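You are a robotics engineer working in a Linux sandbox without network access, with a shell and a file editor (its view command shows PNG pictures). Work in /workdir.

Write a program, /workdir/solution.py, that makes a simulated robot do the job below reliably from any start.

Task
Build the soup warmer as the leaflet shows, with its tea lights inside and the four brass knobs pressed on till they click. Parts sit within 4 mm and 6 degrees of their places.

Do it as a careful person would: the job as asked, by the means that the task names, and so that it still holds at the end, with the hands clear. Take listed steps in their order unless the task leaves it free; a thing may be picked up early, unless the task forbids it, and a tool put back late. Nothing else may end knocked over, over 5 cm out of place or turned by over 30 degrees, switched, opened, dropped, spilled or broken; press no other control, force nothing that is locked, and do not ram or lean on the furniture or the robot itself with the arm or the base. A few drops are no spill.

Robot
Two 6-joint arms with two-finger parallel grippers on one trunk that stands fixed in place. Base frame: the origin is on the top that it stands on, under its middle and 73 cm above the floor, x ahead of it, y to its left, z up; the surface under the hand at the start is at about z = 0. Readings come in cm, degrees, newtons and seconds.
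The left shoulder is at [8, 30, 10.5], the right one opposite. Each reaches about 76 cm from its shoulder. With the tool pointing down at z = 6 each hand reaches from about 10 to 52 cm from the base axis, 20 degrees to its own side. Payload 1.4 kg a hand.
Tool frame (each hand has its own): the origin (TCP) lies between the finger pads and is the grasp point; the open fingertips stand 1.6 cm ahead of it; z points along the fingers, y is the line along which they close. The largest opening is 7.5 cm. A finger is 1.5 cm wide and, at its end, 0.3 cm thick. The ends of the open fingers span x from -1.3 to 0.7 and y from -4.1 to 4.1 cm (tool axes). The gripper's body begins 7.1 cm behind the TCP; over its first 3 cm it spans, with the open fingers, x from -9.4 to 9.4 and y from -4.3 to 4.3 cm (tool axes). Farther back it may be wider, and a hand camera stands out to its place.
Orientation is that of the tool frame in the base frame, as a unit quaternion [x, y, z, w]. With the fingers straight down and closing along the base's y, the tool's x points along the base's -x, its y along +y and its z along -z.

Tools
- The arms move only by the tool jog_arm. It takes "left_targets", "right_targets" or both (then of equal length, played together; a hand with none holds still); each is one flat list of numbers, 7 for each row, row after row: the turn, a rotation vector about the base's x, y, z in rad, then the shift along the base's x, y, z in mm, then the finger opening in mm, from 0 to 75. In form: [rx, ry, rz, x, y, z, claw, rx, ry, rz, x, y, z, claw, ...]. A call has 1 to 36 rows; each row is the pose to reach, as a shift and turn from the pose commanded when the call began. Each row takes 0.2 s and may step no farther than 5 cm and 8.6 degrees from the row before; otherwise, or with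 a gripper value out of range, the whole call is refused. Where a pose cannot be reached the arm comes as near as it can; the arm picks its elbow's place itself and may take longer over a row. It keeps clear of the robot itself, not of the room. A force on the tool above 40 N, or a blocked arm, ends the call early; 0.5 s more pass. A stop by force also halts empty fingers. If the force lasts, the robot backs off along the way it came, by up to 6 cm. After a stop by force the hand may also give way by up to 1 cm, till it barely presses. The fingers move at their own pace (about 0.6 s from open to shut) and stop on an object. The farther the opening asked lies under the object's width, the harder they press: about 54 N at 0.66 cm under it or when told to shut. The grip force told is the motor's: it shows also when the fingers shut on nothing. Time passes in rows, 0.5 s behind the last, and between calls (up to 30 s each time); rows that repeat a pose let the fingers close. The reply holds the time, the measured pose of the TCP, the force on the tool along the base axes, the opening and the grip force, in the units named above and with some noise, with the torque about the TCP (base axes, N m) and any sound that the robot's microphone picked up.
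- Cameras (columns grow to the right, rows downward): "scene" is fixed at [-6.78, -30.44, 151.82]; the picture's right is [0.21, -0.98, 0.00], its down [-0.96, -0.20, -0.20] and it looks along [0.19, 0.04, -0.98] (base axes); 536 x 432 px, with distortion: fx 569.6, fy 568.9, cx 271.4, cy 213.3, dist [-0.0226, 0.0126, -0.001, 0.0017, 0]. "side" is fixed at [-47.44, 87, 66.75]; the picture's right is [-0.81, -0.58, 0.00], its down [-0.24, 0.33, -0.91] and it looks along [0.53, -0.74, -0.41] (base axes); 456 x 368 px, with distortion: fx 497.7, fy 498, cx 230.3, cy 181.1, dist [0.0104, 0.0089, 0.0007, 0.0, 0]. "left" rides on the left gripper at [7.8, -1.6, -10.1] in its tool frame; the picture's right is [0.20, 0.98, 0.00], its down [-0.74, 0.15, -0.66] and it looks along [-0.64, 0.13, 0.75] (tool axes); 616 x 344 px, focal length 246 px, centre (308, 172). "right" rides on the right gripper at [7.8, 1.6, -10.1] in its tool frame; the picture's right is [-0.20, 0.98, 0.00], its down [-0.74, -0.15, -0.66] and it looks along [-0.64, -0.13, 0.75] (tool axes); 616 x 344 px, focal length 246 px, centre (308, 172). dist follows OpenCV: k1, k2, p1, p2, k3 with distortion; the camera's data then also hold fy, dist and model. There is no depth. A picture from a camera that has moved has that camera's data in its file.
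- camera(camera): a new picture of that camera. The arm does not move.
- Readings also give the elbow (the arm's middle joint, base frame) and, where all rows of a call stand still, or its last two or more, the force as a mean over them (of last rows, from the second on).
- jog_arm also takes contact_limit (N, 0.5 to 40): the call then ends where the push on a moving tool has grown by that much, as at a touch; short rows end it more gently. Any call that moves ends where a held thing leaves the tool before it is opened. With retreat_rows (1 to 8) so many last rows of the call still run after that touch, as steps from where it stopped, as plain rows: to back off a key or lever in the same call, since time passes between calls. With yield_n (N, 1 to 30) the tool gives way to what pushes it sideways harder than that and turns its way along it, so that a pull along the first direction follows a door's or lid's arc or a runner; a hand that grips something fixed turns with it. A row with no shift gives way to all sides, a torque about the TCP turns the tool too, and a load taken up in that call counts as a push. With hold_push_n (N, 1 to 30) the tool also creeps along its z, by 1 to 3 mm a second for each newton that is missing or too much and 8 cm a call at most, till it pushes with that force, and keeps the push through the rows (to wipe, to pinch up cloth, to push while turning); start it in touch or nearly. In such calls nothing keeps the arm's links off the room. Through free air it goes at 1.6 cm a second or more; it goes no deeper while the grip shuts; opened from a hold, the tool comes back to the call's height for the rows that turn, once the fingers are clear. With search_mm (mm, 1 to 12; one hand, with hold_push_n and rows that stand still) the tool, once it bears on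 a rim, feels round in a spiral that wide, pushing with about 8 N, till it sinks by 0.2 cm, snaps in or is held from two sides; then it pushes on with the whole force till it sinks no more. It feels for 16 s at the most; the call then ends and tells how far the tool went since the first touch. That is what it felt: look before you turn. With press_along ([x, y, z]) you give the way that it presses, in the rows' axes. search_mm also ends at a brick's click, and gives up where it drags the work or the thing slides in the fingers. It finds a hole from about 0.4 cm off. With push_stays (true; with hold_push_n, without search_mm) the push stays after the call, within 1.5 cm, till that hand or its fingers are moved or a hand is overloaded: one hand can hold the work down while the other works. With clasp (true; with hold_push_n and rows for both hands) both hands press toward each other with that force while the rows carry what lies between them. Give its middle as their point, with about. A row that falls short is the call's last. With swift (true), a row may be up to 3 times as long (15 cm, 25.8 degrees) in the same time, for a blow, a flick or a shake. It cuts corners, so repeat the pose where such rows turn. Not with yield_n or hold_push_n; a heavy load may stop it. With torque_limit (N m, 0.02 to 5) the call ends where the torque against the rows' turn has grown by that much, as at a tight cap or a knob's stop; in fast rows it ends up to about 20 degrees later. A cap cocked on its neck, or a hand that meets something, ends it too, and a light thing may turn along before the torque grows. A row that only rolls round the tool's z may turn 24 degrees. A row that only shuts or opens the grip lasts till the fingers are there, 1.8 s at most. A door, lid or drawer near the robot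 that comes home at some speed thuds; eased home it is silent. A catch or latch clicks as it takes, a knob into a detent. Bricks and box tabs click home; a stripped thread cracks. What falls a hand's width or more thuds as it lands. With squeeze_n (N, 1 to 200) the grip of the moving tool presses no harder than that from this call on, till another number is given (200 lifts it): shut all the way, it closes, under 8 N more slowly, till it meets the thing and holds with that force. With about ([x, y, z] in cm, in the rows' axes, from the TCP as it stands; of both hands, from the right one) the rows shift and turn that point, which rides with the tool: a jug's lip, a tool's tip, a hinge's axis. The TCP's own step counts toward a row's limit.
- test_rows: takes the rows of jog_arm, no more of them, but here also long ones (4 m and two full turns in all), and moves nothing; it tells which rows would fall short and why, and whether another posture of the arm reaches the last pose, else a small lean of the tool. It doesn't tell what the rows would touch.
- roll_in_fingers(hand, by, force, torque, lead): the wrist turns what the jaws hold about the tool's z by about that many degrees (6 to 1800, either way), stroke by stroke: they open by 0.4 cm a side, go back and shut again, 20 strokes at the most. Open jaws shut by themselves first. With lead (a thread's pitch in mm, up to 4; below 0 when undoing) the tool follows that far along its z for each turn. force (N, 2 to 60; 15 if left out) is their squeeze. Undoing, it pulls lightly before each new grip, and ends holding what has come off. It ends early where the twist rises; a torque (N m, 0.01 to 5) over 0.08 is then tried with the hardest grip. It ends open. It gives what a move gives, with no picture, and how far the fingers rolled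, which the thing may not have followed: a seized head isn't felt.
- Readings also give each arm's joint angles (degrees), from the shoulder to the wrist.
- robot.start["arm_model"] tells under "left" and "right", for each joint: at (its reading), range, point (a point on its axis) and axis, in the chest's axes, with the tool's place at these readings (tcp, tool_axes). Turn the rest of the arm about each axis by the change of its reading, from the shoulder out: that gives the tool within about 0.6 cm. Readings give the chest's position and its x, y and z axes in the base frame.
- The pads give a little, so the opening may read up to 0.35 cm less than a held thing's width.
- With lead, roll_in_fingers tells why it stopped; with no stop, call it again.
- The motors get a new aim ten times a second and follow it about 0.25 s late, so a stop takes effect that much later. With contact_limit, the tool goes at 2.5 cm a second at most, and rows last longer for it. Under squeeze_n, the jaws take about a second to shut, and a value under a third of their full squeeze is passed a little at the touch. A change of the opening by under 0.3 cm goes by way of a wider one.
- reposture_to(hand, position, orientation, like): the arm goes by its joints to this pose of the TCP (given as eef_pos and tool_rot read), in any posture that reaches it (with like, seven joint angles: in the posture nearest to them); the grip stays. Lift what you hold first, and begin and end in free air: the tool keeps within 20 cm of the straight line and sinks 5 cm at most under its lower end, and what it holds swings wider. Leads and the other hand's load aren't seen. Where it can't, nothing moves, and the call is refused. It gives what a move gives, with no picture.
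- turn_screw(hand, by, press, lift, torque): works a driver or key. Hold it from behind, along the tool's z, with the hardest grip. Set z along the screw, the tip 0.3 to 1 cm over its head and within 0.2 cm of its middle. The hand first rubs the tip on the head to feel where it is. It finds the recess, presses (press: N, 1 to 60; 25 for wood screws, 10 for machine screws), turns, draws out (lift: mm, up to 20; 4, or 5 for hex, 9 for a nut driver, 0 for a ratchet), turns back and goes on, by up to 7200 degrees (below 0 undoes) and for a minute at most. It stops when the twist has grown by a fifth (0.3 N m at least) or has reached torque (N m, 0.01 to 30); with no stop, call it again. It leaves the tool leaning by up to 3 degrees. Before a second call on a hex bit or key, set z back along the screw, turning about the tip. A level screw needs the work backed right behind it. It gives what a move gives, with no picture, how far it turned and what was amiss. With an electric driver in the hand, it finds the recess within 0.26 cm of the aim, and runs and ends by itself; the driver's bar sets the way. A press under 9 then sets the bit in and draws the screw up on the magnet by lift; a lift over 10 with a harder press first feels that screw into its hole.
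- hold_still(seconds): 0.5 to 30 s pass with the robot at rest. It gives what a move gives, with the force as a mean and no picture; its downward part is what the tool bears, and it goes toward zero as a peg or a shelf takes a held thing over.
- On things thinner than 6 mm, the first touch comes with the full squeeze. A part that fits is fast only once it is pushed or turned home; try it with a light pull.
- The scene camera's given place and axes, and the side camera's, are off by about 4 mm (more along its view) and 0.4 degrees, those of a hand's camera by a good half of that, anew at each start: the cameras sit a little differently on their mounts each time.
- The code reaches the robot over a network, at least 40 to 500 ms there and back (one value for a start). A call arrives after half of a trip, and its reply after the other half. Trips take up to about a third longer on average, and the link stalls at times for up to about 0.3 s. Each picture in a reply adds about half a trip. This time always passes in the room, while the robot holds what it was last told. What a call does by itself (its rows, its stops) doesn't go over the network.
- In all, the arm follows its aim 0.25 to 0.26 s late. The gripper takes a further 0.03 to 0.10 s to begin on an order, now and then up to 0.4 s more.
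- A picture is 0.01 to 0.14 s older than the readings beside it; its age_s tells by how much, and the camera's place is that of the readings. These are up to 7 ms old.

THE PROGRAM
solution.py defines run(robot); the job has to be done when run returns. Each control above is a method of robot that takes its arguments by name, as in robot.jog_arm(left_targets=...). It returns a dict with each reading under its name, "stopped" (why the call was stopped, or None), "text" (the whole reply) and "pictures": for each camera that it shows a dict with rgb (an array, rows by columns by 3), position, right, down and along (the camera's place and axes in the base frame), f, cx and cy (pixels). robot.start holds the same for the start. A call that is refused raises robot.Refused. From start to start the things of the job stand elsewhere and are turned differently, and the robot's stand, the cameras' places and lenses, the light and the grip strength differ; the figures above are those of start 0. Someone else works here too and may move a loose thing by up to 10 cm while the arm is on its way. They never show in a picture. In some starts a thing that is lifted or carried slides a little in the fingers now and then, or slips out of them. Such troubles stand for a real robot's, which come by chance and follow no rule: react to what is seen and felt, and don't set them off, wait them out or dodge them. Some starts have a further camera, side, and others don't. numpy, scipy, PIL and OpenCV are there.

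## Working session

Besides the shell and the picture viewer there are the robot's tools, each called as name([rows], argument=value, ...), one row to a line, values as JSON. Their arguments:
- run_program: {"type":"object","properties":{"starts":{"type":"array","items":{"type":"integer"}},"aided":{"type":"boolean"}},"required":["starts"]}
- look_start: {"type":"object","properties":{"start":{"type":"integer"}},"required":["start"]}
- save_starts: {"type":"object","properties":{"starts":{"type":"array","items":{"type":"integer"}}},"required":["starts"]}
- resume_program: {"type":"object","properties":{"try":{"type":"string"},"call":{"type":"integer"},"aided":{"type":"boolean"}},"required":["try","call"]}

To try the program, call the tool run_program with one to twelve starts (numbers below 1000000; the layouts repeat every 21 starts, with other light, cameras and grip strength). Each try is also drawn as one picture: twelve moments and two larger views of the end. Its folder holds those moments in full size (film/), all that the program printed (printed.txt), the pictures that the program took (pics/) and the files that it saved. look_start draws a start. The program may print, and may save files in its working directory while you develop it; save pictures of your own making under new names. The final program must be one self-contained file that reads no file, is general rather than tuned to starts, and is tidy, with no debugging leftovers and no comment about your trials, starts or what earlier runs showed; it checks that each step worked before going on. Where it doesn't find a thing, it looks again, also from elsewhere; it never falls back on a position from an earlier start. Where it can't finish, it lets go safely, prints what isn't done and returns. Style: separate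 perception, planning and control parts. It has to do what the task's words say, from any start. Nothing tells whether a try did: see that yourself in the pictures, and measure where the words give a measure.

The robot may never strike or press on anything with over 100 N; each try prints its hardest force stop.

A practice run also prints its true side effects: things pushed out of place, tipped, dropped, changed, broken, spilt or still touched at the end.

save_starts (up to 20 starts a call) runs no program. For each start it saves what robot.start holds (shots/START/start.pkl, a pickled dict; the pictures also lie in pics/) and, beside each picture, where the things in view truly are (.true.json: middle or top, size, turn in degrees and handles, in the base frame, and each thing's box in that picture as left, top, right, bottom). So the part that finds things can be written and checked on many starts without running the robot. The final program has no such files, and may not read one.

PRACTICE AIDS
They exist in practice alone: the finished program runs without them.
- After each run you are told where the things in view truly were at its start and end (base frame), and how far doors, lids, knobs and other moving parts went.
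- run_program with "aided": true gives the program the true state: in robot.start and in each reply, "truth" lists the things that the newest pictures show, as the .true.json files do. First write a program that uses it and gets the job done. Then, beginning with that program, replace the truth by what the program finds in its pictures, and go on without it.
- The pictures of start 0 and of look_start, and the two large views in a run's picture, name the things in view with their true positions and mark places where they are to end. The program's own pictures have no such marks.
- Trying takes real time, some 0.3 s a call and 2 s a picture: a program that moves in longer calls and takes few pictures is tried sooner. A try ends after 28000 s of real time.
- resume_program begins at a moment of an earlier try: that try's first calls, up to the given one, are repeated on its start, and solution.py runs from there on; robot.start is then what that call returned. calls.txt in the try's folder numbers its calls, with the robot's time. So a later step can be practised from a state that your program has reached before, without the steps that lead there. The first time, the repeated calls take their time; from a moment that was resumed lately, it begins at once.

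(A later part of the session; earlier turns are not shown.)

View /workdir/v/a.png

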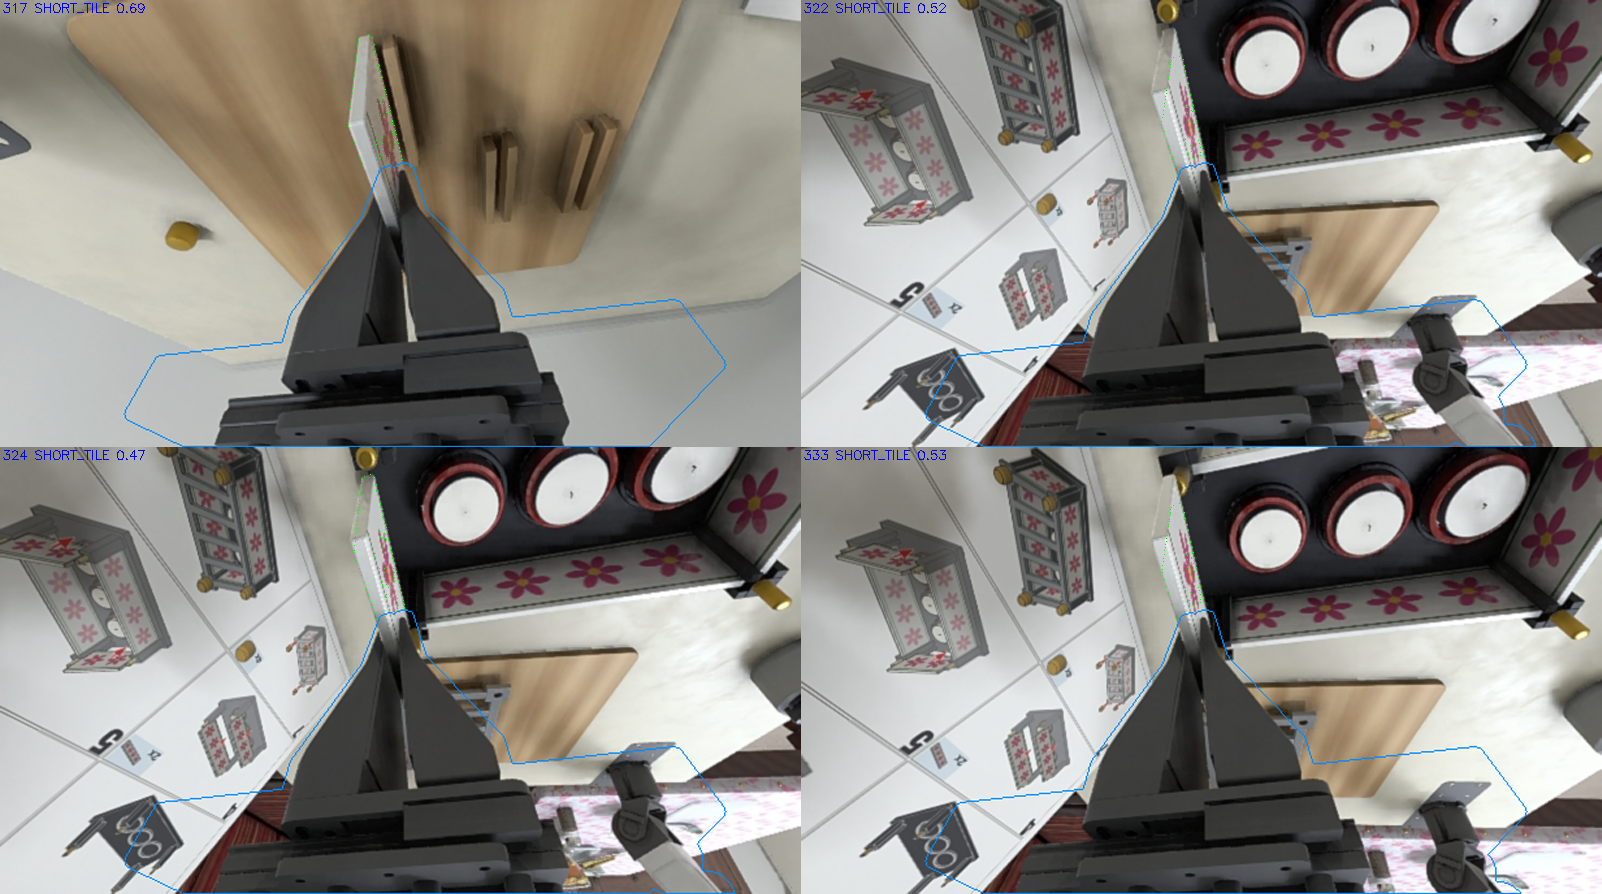

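```bash
cd /workdir; ls; wc src/*; cat mk.sh; cat src/10_geometry.py src/20_shapes.py src/25_parts.py
```

```text
__pycache__
calls.py
chartdata.py
dev.py
devlayer.py
devworld.py
e1.py
e10.py
e11.py
e12.py
e13.py
e14.py
e2.py
e20.py
e3.py
e4.py
e5.py
e6.py
e7.py
e8.py
e9.py
ed.py
exp
grid.py
mk.sh
mont.py
o1.txt
o2.txt
old
pics
ref.pkl
runs
shots
show.py
solution.py
src
start0
t_asm.py
t_b1.py
t_cache.py
t_cal.py
t_cal3.py
t_col.py
t_exam.py
t_exam2.py
t_fing.py
t_fing2.py
t_fric.py
t_fric2.py
t_fric3.py
t_h0.py
t_h1.py
t_h2.py
t_h3.py
t_held.py
t_in.py
t_joint.py
t_k2.py
t_kin.py
t_kn.py
t_knob.py
t_knob2.py
t_lay.py
t_leaf.py
t_miss.py
t_moved.py
t_p1.py
t_pick.py
t_pin.py
t_pin2.py
t_pin3.py
t_pin4.py
t_plan.py
t_plan2.py
t_probe.py
t_prof.py
t_rect.py
t_ref.py
t_ref2.py
t_ref3.py
t_ref4.py
t_ring.py
t_round.py
t_self.py
t_self2.py
t_self3.py
t_self4.py
t_slip.py
t_spot.py
t_srch.py
t_survey.py
t_sw2.py
t_sw3.py
t_sw4.py
t_sw5.py
t_sw6.py
t_sw7.py
t_swing.py
t_tile.py
t_tl.py
t_tool.py
t_true.py
t_v.py
t_where.py
t_why.py
t_why2.py
t_wind.py
t_x.py
t_x2.py
t_x3.py
t_x4.py
t_x5.py
t_x6.py
t_x7.py
tab.py
tr.sh
v
   137    535   4076 src/10_geometry.py
   158   1120   9234 src/20_shapes.py
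   189   1415  10071 src/25_parts.py
   147   1034   8103 src/30_views.py
   287   2027  15484 src/40_survey.py
   228   1626  12546 src/50_kinematics.py
   331   2215  18598 src/60_planning.py
   146    706   6443 src/70_control.py
   516   2380  24156 src/80_job.py
  2139  13058 108711 total
#!/bin/bash
cd /workdir; cat src/*.py > solution.py; [ "$1" = final ] || cat devlayer.py $1 >> solution.py; python3 -m py_compile solution.py && python3 -m pyflakes solution.py 2>/dev/null | head
"""Builds the soup warmer: cups, tea lights, tiles, grate and knobs, in the leaflet's order."""

import contextlib
import copy
import itertools
import math
import re
from collections import namedtuple
from dataclasses import dataclass

import cv2
import numpy as np
from scipy.linalg import block_diag
from scipy.sparse.csgraph import dijkstra
from scipy.spatial.transform import Rotation

# =====================================================================================
# GEOMETRY: poses are 4 x 4 matrices, lengths are cm, angles are radians
# =====================================================================================

DEG = math.pi / 180
UP = np.array([0.0, 0.0, 1.0])
HANDS = ("left", "right")
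CORNERS = list(itertools.product((-1, 1), repeat=2))


def other_hand(hand):
    return HANDS[hand == "left"]


def turn(vector):
    """Rotation matrix of a rotation vector."""
    return cv2.Rodrigues(np.asarray(vector, float))[0]


def turn_vector(rotation):
    """Rotation vector of a rotation matrix."""
    r = rotation
    axis = np.array([r[2, 1] - r[1, 2], r[0, 2] - r[2, 0], r[1, 0] - r[0, 1]]) / 2
    sine, cosine = math.sqrt(axis @ axis), (r[0, 0] + r[1, 1] + r[2, 2] - 1) / 2
    if cosine < -0.99:
        return Rotation.from_matrix(r).as_rotvec()
    return axis * (math.atan2(sine, cosine) / sine) if sine > 1e-9 else axis


def pose(place=(0, 0, 0), rotation=None, yaw=None):
    out = np.eye(4)
    out[:3, 3] = place
    if rotation is not None:
        out[:3, :3] = rotation
    if yaw is not None:
        out[:3, :3] = turn([0, 0, yaw]) @ out[:3, :3]
    return out


def inverse(frame):
    return pose(-frame[:3, :3].T @ frame[:3, 3], frame[:3, :3].T)


def carry(frame, points):
    """Points given in a frame, expressed in that frame's parent."""
    return np.asarray(points) @ frame[:3, :3].T + frame[:3, 3]


def nudged(frame, step):
    """The frame shifted by step[:3] and turned by step[3:] about its origin, in its parent's axes."""
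    return pose(frame[:3, 3] + step[:3], turn(step[3:]) @ frame[:3, :3])


def shifted(frame, shift):
    return pose(frame[:3, 3] + shift, frame[:3, :3])


def gap(start, end):
    """The step for which nudged(start, step) is end."""
    return np.r_[end[:3, 3] - start[:3, 3], turn_vector(end[:3, :3] @ start[:3, :3].T)]


def norm(vector):
    return float(np.linalg.norm(vector))


def apart(one, other):
    """Distance between two frames as seen from above."""
    return norm(one[:2, 3] - other[:2, 3])


def unit(vectors):
    vectors = np.asarray(vectors, float)
    return vectors / np.maximum(np.linalg.norm(vectors, axis=-1, keepdims=True), 1e-9)


def wrap(angle, period=2 * math.pi):
    return (angle + period / 2) % period - period / 2


def yaw_of(frame):
    return math.atan2(frame[1, 0], frame[0, 0])


def angle_between(a, b):
    return math.acos(max(-1.0, min(1.0, float(np.dot(a, b)))))


def tilt_of(frame):
    """Angle between a frame's z and the vertical."""
    return angle_between(frame[:3, 2], UP)


def pointed(frame, axis):
    """The frame turned about its origin, by the shortest way, until its z lies along axis."""
    pivot = np.cross(frame[:3, 2], axis)
    pivot = unit(pivot) if norm(pivot) > 1e-6 else frame[:3, 0]
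    return nudged(frame, np.r_[0, 0, 0, pivot * angle_between(frame[:3, 2], axis)])


def axis_turns(axis, angles):
    """A stack of rotations about the x (0), y (1) or z (2) axis."""
    a, b = (axis + 1) % 3, (axis + 2) % 3
    out = np.zeros((len(angles), 3, 3))
    out[:, axis, axis] = 1
    out[:, a, a] = out[:, b, b] = np.cos(angles)
    out[:, b, a], out[:, a, b] = np.sin(angles), -np.sin(angles)
    return out


def tool_rotation(heading, pitch):
    """Fingers down, camera looking along heading, fingertips swung that way by pitch."""
    return turn([0, 0, heading]) @ turn([0, -pitch, 0]) @ np.diag([-1.0, 1.0, -1.0])


def circle(count):
    """Unit vectors evenly spread round the z axis."""
    angles = np.arange(count) * 2 * math.pi / count
    return np.c_[np.cos(angles), np.sin(angles), np.zeros(count)]


Mark = namedtuple("Mark", "points outward facing look")   # an outline drawn on a face


def rim(radius, z, side, look, x=0, y=0):
    """A circle on a face that points up (side 1) or down."""
    radial = circle(max(16, round(radius * 42)))
    return Mark(radial * radius + (x, y, z), radial, side * UP, look)


class Shape:
    """A rigid thing made of boxes (low, high, look) and upright drums (x, y, radius, low, high, look).

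    A look names the colour cue by which a solid or a mark stands out from what lies round it. Marks show
    on faces that are seen at an angle whose sine is over glance. The boxes' edges have the radius rounding.
    """

    def __init__(self, boxes=(), drums=(), marks=(), spacing=0.3, glance=0.2, rounding=0):
        boxes = [(np.minimum(a, b), np.maximum(a, b), look) for a, b, look in boxes]
        self.drums, self.marks, self.spacing, self.glance, self.rounding = list(drums), list(marks), spacing, glance, rounding
        self.lows, self.highs = (np.array([box[i] for box in boxes], float).reshape(-1, 3) for i in (0, 1))
        self.looks = np.array([solid[-1] for solid in boxes + self.drums])
        parts = [edge for box in boxes for edge in self._box_edges(*box)]
        for x, y, radius, low, high, look in self.drums:
            parts += [self._circle(x, y, radius, z, side, look) for z, side in ((low, -1), (high, 1))]
        self.creases = [np.concatenate(column) for column in zip(*parts)]
        self.skin = self.creases[0]
        self.low, self.high, self.radius = self.skin.min(0), self.skin.max(0), np.linalg.norm(self.skin, axis=1).max()

    def _box_edges(self, low, high, look):
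        for along, a, b in ((0, 1, 2), (1, 2, 0), (2, 0, 1)):
            count = max(2, round((high[along] - low[along]) / self.spacing))
            for side_a, side_b in CORNERS:
                points, tangents, face_a, face_b = np.zeros((4, count, 3))
                points[:, along], tangents[:, along] = np.linspace(low[along], high[along], 2 * count + 1)[1::2], 1
                points[:, a], face_a[:, a] = (high if side_a > 0 else low)[a], side_a
                points[:, b], face_b[:, b] = (high if side_b > 0 else low)[b], side_b
                yield points, tangents, face_a, face_b, np.full(count, look, "U8")

    def _circle(self, x, y, radius, z, side, look):
        radial = circle(max(16, round(2 * math.pi * radius / self.spacing)))
        return (radial * radius + (x, y, z), np.cross(UP, radial), radial, np.tile(side * UP, (len(radial), 1)),
                np.full(len(radial), look, "U8"))

    def bottom(self, frame):
        """The height of the lowest point when the shape is at a pose."""
        return carry(frame, self.skin)[:, 2].min()

    def distance(self, points):
        """Distance of points from the surface, below zero inside."""
        least = np.full(len(points), np.inf)
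        outside = [np.maximum(low - points, points - high) for low, high in zip(self.lows, self.highs)]
        for x, y, radius, low, high, _ in self.drums:
            outside.append(np.c_[np.hypot(points[:, 0] - x, points[:, 1] - y) - radius,
                                 np.maximum(low - points[:, 2], points[:, 2] - high)])
        for beyond in outside:
            worst, beyond = beyond.max(1), np.maximum(beyond, 0)
            least = np.minimum(least, np.where(worst < 0, worst, np.sqrt(np.einsum("ij,ij->i", beyond, beyond))))
        return least

    def spans(self, eye, rays):
        """For each ray and solid, where along the ray it enters and leaves (enters > leaves on a miss)."""
        rays = np.where(np.abs(rays) < 1e-9, 1e-9, rays)
        enters, leaves = -np.inf, np.inf
        for i in range(3):
            a, b = ((ends[:, i] - eye[i]) / rays[:, i:i + 1] for ends in (self.lows, self.highs))
            enters, leaves = np.maximum(enters, np.minimum(a, b)), np.minimum(leaves, np.maximum(a, b))
        enters, leaves, flat = [enters], [leaves], (rays[:, :2] ** 2).sum(1)
        for x, y, radius, low, high, _ in self.drums:
            offset = np.array([x, y]) - eye[:2]
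            middle = rays[:, :2] @ offset / flat
            square = middle ** 2 - (offset @ offset - radius ** 2) / flat
            half = np.where(square > 0, np.sqrt(np.abs(square)), -1e9)
            a, b = (low - eye[2]) / rays[:, 2], (high - eye[2]) / rays[:, 2]
            enters.append(np.maximum(middle - half, np.minimum(a, b))[:, None])
            leaves.append(np.minimum(middle + half, np.maximum(a, b))[:, None])
        return np.hstack(enters), np.hstack(leaves)

    def hides(self, eye, points, slack=0.08):
        """Which points cannot be seen from eye because of this shape."""
        rays = points - eye
        enters, leaves = self.spans(eye, rays)
        limit = 1 - slack / np.linalg.norm(rays, axis=1, keepdims=True)
        return ((enters < leaves) & (enters > 0) & (enters < limit)).any(1)

    def silhouette(self, eye, pixel_angle):
        points, tangents, face_a, face_b, looks = self.creases
        keep = (((eye - points) * face_a).sum(1) > 0) != (((eye - points) * face_b).sum(1) > 0)
        parts = [(points[keep], tangents[keep], (face_a + face_b)[keep], looks[keep])]
        for x, y, radius, low, high, look in self.drums:
            distance = math.hypot(eye[0] - x, eye[1] - y)
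            for side in (-1, 1) if distance > 1.5 * radius else ():
                angle = math.atan2(eye[1] - y, eye[0] - x) + side * math.acos(radius / distance)
                radial = np.array([math.cos(angle), math.sin(angle), 0])
                heights = np.linspace(low, high, max(7, round((high - low) / self.spacing)))[1:-1, None]
                parts.append((radial * radius + (x, y, 0) + heights * UP, np.tile(UP, (len(heights), 1)),
                              np.tile(radial, (len(heights), 1)), np.full(len(heights), look, "U8")))
        points, tangents, outward, looks = (np.concatenate(column) for column in zip(*parts))
        across = unit(np.cross(tangents, points - eye))
        across *= np.sign((across * outward).sum(1, keepdims=True))
        beside = points + across * 2 * pixel_angle * np.linalg.norm(points - eye, axis=1, keepdims=True)
        enters, leaves = self.spans(eye, beside - eye)
        alike = (looks[:, None] == self.looks[None]) | (enters < 0.98)
        keep = ~((enters < leaves) & (leaves > 0) & alike).any(1) & (looks != "")
        keep[keep] = ~self.hides(eye, points[keep])
        return (points + self.rounding * (across - outward))[keep], tangents[keep], across[keep], looks[keep]

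    def outline(self, eye, pixel_angle):
        """Points on the edges seen from eye, with their tangents, outward directions and looks."""
        parts = [self.silhouette(eye, pixel_angle)]
        for points, outward, facing, look in self.marks:
            if unit(eye - points.mean(0)) @ facing > self.glance:
                parts.append((points, np.cross(facing, outward), outward, np.full(len(points), look, "U8")))
        return [np.concatenate(column) for column in zip(*parts)]


class Lathe(Shape):
    """A convex thing turned about its z axis, given as rings (radius, z)."""

    def __init__(self, rings, look, marks, spacing=0.15):
        radii, heights = np.transpose(rings)
        super().__init__((), [(0, 0, radii.max(), heights.min(), heights.max(), look)], marks, spacing)
        self.skin = np.vstack([circle(72) * radius + z * UP for radius, z in rings])

    def silhouette(self, eye, pixel_angle):
        seen = carry(inverse(pointed(pose(eye), unit(-eye))), self.skin)
        flat = seen[:, :2] / seen[:, 2:]
        hull = cv2.convexHull((flat * 1000).astype(np.float32), returnPoints=False)[:, 0]
        hull = np.r_[hull, hull[0]]
        run = np.r_[0, np.cumsum(np.linalg.norm(np.diff(flat[hull], axis=0), axis=1))]
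        count = round(run[-1] * norm(eye) / self.spacing) if self.looks[0] else 0
        marks = np.arange(count) * run[-1] / max(count, 1)
        points = np.transpose([np.interp(marks, run, column) for column in self.skin[hull].T])
        tangents = unit(np.diff(self.skin[hull], axis=0))[np.searchsorted(run, marks, "right") - 1]
        return points, tangents, unit(points), np.full(count, self.looks[0], "U8")


class Assembly:
    """Solids (shape, frame) that move as one and hide one another; edges of the faint looks are left out."""

    def __init__(self, members, faint):
        self.members, self.faint = members, faint

    def outline(self, eye, pixel_angle):
        parts = []
        for shape, frame in self.members:
            points, tangents, outward, looks = shape.outline(carry(inverse(frame), eye), pixel_angle)
            points, seen = carry(frame, points), ~np.isin(looks, self.faint)
            for other, place in self.members:
                if place is not frame:
                    seen[seen] = ~other.hides(carry(inverse(place), eye), carry(inverse(place), points[seen]))
            parts.append((points[seen], tangents[seen] @ frame[:3, :3].T, outward[seen] @ frame[:3, :3].T, looks[seen]))
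        return [np.concatenate(column) for column in zip(*parts)]


def block(half, centre=(0, 0, 0), look=""):
    return np.subtract(centre, half), np.add(centre, half), look


# =====================================================================================
# THE KIT AND ITS SURROUNDINGS: a part's frame lies at its middle, the base's on the table
# =====================================================================================

PIN_X, PIN_Y, CUP_XS = 10.0, 5.5, (0, -6, 6)
PLATE_TOP, POST_TOP, PIN_TOP, BOARD_TOP = 1.8, 7.8, 9.6, 0.9


def base_shape(grooved):
    boxes = [((-11.43, -6.93, 0.77 if grooved else 0), (11.43, 6.93, 1.66), "dark")]
    walls = [(-.4, .86, -.4, .86), (-.86, -.4, .35, .86), (-.86, -.4, -.86, -.35), (.35, .86, -.86, -.4),
             (-.86, -.35, -.86, -.4)] if grooved else [(-.86, .86, -.86, .86)]
    for (sx, sy), (x0, x1, y0, y1) in itertools.product(CORNERS, walls):
        boxes.append(((sx * (PIN_X + x0), sy * (PIN_Y + y0), 1.66), (sx * (PIN_X + x1), sy * (PIN_Y + y1), POST_TOP), "dark"))
    pins = [(sx * PIN_X, sy * PIN_Y, 0.39, POST_TOP, 9.51, "brass") for sx, sy in CORNERS]
    return Shape(boxes, pins if grooved else pins + [(x, 0, 2.9, 1.66, 2.25, "") for x in CUP_XS])


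def grate_shape():
    boxes = [block((1.3, 1.3, 0.3), (sx * PIN_X, sy * PIN_Y, 0), "iron") for sx, sy in CORNERS]
    boxes += [block((8.7, 0.6, 0.3), (0, y, 0), "iron") for y in (-PIN_Y, PIN_Y)]
    boxes += [block((0.6, 4.2, 0.3), (x, 0, 0), "iron") for x in (-PIN_X, PIN_X)]
    boxes += [block((0.55, 4.9, 0.3), (x, 0, 0), "iron") for x in (-6, -2, 2, 6)]
    return Shape(boxes, marks=[rim(0.5, 0.3, 1, "any", sx * PIN_X, sy * PIN_Y) for sx, sy in CORNERS])


def tile_shape(half, flowers):
    """A white slab with two stripes and a row of six-petalled flowers on either face."""
    tips = circle(12)[[10, 11, 0, 1, 2]]
    petals, normals = (np.vstack([carry(pose(yaw=i * 60 * DEG), part) for i in range(6)])[:, [0, 2, 1]]
                       for part in (tips * (0.82, 0.39, 0) + (1, 0, 0), unit(tips * (0.39, 0.82, 0))))
    line, marks = np.outer(np.arange(0.5 - half, half, 0.5), (1, 0, 0)), []
    for face in np.array([(0, -1, 0), (0, 1, 0)]):
        marks += [Mark(petals + face / 4 + (x, 0, 0), normals, face, "red") for x in flowers]
        marks += [Mark(line + face / 4 + UP * (2.37 * level + 0.09 * edge), np.tile(edge * UP, (len(line), 1)), face, "stripe")
                  for level, edge in CORNERS]
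    return Shape([block((half, 0.25, 2.8), look="white")], marks=marks, spacing=0.25, glance=0.08, rounding=0.12)


BASE, BASE_HULL, GRATE = base_shape(True), base_shape(False), grate_shape()
CUP = Lathe([(2.4, -0.85), (2.4, 0.85)], "", [rim(2.4, 0.85, 1, "glaze"), rim(2.05, 0.85, 1, "dark")])
LIGHT = Lathe([(1.9, -0.75), (1.9, 0.75)], "", [rim(1.9, 0.75, 1, "iron")])
KNOB = Lathe([(1.04, -0.82), (1.08, 0.33), (0.88, 0.82)], "brass",
             [rim(0.45, -0.82, -1, "dark"), rim(1.04, -0.82, -1, "any"), rim(0.88, 0.82, 1, "any")], 0.12)
PIN = Lathe([(0.39, -0.9), (0.39, 0.78), (0.27, 0.9)], "brass", [], 0.07)
PIN_UNDER_KNOB = pose((0, 0, -0.65))
LONG_TILE, SHORT_TILE = tile_shape(9.5, (-6.87, -2.29, 2.29, 6.87)), tile_shape(5.0, (-2.22, 2.22))
RACK_PLACES = [(0, 5.4, 9.5), (0, 0, 9.5), (-6.8, -5.8, 5.0), (6.8, -5.8, 5.0)]
RACK = Shape([block((half, 0.25, 2.8), (x, y, 0), "white") for x, y, half in RACK_PLACES], spacing=0.6)
CLIPS = Shape([block((3.5, 0.9, 0.8), (x, y, -2.0)) for x, y, _ in RACK_PLACES], spacing=9)
BOARD = Shape([((-14, -14, 0), (14, 14, BOARD_TOP), "wood")], spacing=0.7)
LEAFLET = Shape([((0, -21, 0), (0.1, 21, 29.7), "white")], spacing=1.0)
LEAFLET_LEAN = turn([0, 30 * DEG, 0])
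TRUNK = Shape(drums=[(0, 0, 4.9, 0, 4.5, ""), (0, 0, 3.9, 4.5, 10, "")], spacing=9)
POLE = Shape(drums=[(0, 0, 2.6, 0, 60, ""), (2.2, 0, 8.5, 52, 66, "")], spacing=9)
POLE_FRAME = pose((0, 0, 8), turn([0, -15 * DEG, 0]))
TABLE_LOW, TABLE_HIGH = np.array([-42, -64]), np.array([38, 58])   # from the middle between the boards
KEEP_OUT = Shape([((-90, -99, 0), (90, TABLE_LOW[1], 99), ""), ((-90, TABLE_HIGH[1] + 9, 0), (90, 120, 18), "")], spacing=99)
ARM_FOOT = Shape([((-3.9, -10.6, 0), (4.1, 10.6, 1.0), "")], [(0, 0, 4.0, 0, 7, "")], spacing=9)


def grips(pinches, depth, pitches):
    """Tool poses in a part's frame that put a point of it between the pads, depth ahead of the TCP."""
    return np.array([pose(pinch, tool_rotation(0, pitch * DEG)) @ pose((-0.2, 0, -depth))
                     for pinch in pinches for pitch in pitches])


Gate = namedtuple("Gate", "height capture", defaults=[(0.18, 0.18)])   # over the seat; how far off in x and y a part passes


@dataclass(eq=False)
class Kind:
    """A sort of part: where it belongs on the base, and how it is held and put there."""

    name: str
    shape: Shape
    seats: list
    grips: np.ndarray
    width: float      # between the pads
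    opening: float    # of the fingers as they come down round it
    squeeze: float    # newtons
    gates: tuple      # at which it can catch on what receives it, from the top down
    drop: float = 0   # height over its seat at which it is let go
    play: float = 0   # how far it can shift once it is let go
    lean: float = 0   # by how much its face may lean for each cm that it is over its seat

    @property
    def entry(self):
        return self.gates[0].height

    @property
    def hover(self):
        """The height over its seat to which it is carried."""
        return max(self.entry + 1.1, self.gates[-1].height + 2)

    @property
    def round(self):
        return isinstance(self.shape, Lathe)

    @property
    def spins(self):
        """The turns about its upright axis that leave it looking the same."""
        count = 24 if self.round else 2
        return np.array([pose(yaw=2 * math.pi * i / count) for i in range(count)])


PITCHES, ANY_PITCHES = range(-20, 46, 5), range(-60, 61, 5)
TILE_TRAITS = dict(width=0.5, opening=2.2, squeeze=200, lean=0.8 * DEG,
                   gates=(Gate(PIN_TOP - PLATE_TOP - 0.1, (0.22, 0.9)), Gate(POST_TOP - PLATE_TOP, (0.9, 0.13))))
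CUPS = Kind("cup", CUP, [pose((x, 0, PLATE_TOP + 0.85)) for x in CUP_XS],
            grips([(0, 0, 0.55)], 1.0, ANY_PITCHES), 4.8, 6.8, 30, (Gate(0.45),))
LIGHTS = Kind("tea light", LIGHT, [pose((x, 0, PLATE_TOP + 1.15)) for x in CUP_XS],
              grips([(0, 0, 0.5)], 1.1, ANY_PITCHES), 3.8, 5.8, 25, (Gate(1.3),), drop=0.8, play=0.2)
LONG_TILES = Kind("long tile", LONG_TILE, [pose((0, y, PLATE_TOP + 2.8)) for y in (-PIN_Y, PIN_Y)],
                  grips(itertools.product((-3.8, -5.2), [0], (0.7, 1.5)), 0.5, PITCHES), **TILE_TRAITS)
SHORT_TILES = Kind("short tile", SHORT_TILE, [pose((x, 0, PLATE_TOP + 2.8), yaw=90 * DEG) for x in (-PIN_X, PIN_X)],
                   grips(itertools.product((1.5, 0, -1.5), [0], (0.7, 1.5)), 0.5, range(-20, 56, 5)), **TILE_TRAITS)
GRATES = Kind("grate", GRATE, [pose((0, 0, POST_TOP + 0.3))],
              pose(yaw=90 * DEG) @ grips([(0, 0, 0)], 0.7, PITCHES), 5.1, 6.8, 200, (Gate(PIN_TOP - POST_TOP),))
KNOBS = Kind("knob", KNOB, [pose((sx * PIN_X, sy * PIN_Y, POST_TOP + 1.55)) for sx, sy in CORNERS],
             grips([(0, 0, 0.25), (0, 0, 0.55)], 0.95, ANY_PITCHES), 2.16, 3.8, 200, (Gate(1.15),))
TURNING_GRIPS = grips([(0, 0, 0.2), (0, 0, -0.2)], 1.1, range(-180, 180, 5))
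BUILD_ORDER = [CUPS, LIGHTS, LONG_TILES, SHORT_TILES, GRATES, KNOBS]


@dataclass(eq=False)
class Thing:
    """A part as last seen."""

    kind: Kind
    frame: np.ndarray
    examined: str = ""   # the hand whose camera has fitted its pose from close by
    lift: float = 0      # how much higher than its frame it seemed to that hand


class World:
    """What is known to be on the table. Solids are pairs (shape, frame)."""

    def __init__(self, feet):
        self.base, self.boards, self.fixtures, self.loose, self.seated = None, [], [], [], {}
        self.middle = np.array([33.0, 21.0, 0.0])   # until the table is seen, the wall is taken to be close by
        self.body = [(TRUNK, pose()), (POLE, POLE_FRAME)] + [(ARM_FOOT, pose(foot)) for foot in feet]

    def seat(self, kind, index):
        """Where a part belongs; a tea light follows its cup."""
        seat = kind.seats[index].copy()
        if kind is LIGHTS:
            seat[:2, 3] = self.seated[CUPS, index][:2, 3]
        return self.base @ seat

    def empty_seats(self, kind):
        return [index for index in range(len(kind.seats)) if (kind, index) not in self.seated]

    def of_kind(self, kind):
        return [thing for thing in self.loose if thing.kind is kind]

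    def built(self):
        return [(kind.shape, self.base @ frame) for (kind, _), frame in self.seated.items()]

    def assembly(self):
        """The base with the parts that sit snugly on it, and the other parts."""
        snug = [(kind.shape, frame) for (kind, _), frame in self.seated.items() if kind not in (CUPS, LIGHTS)]
        others = [solid for solid in self.built() if solid[0] in (CUP, LIGHT)]
        return Assembly([(BASE, pose())] + snug, ("white", "stripe")), others + [(t.kind.shape, t.frame) for t in self.loose]

    def parts(self, without=None):
        return self.built() + [(thing.kind.shape, thing.frame) for thing in self.loose if thing is not without]

    def furnishings(self, without=None):
        return self.fixtures + self.parts(without) + ([] if self.base is None else [(BASE_HULL, self.base)])

    def hiders(self, without=None):
        return self.body + self.furnishings(without)

    def obstacles(self, without=None):
        return self.furnishings(without) + [(BOARD, frame) for frame in self.boards] + [(KEEP_OUT, pose(self.middle))]

    def on_table(self, points, border):
        local = (points - self.middle)[..., :2]
        return ((local > TABLE_LOW + border) & (local < TABLE_HIGH - border)).all(-1)

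    def ground(self, points):
        """Height of the table, a board or the base's plate under points."""
        heights = np.zeros(np.shape(points)[:-1])
        for shape, frame, top in [(BOARD, frame, BOARD_TOP) for frame in self.boards] + [(BASE, self.base, PLATE_TOP)]:
            heights[(abs(carry(inverse(frame), points)[..., :2]) < shape.high[:2]).all(-1)] = top
        return heights
```

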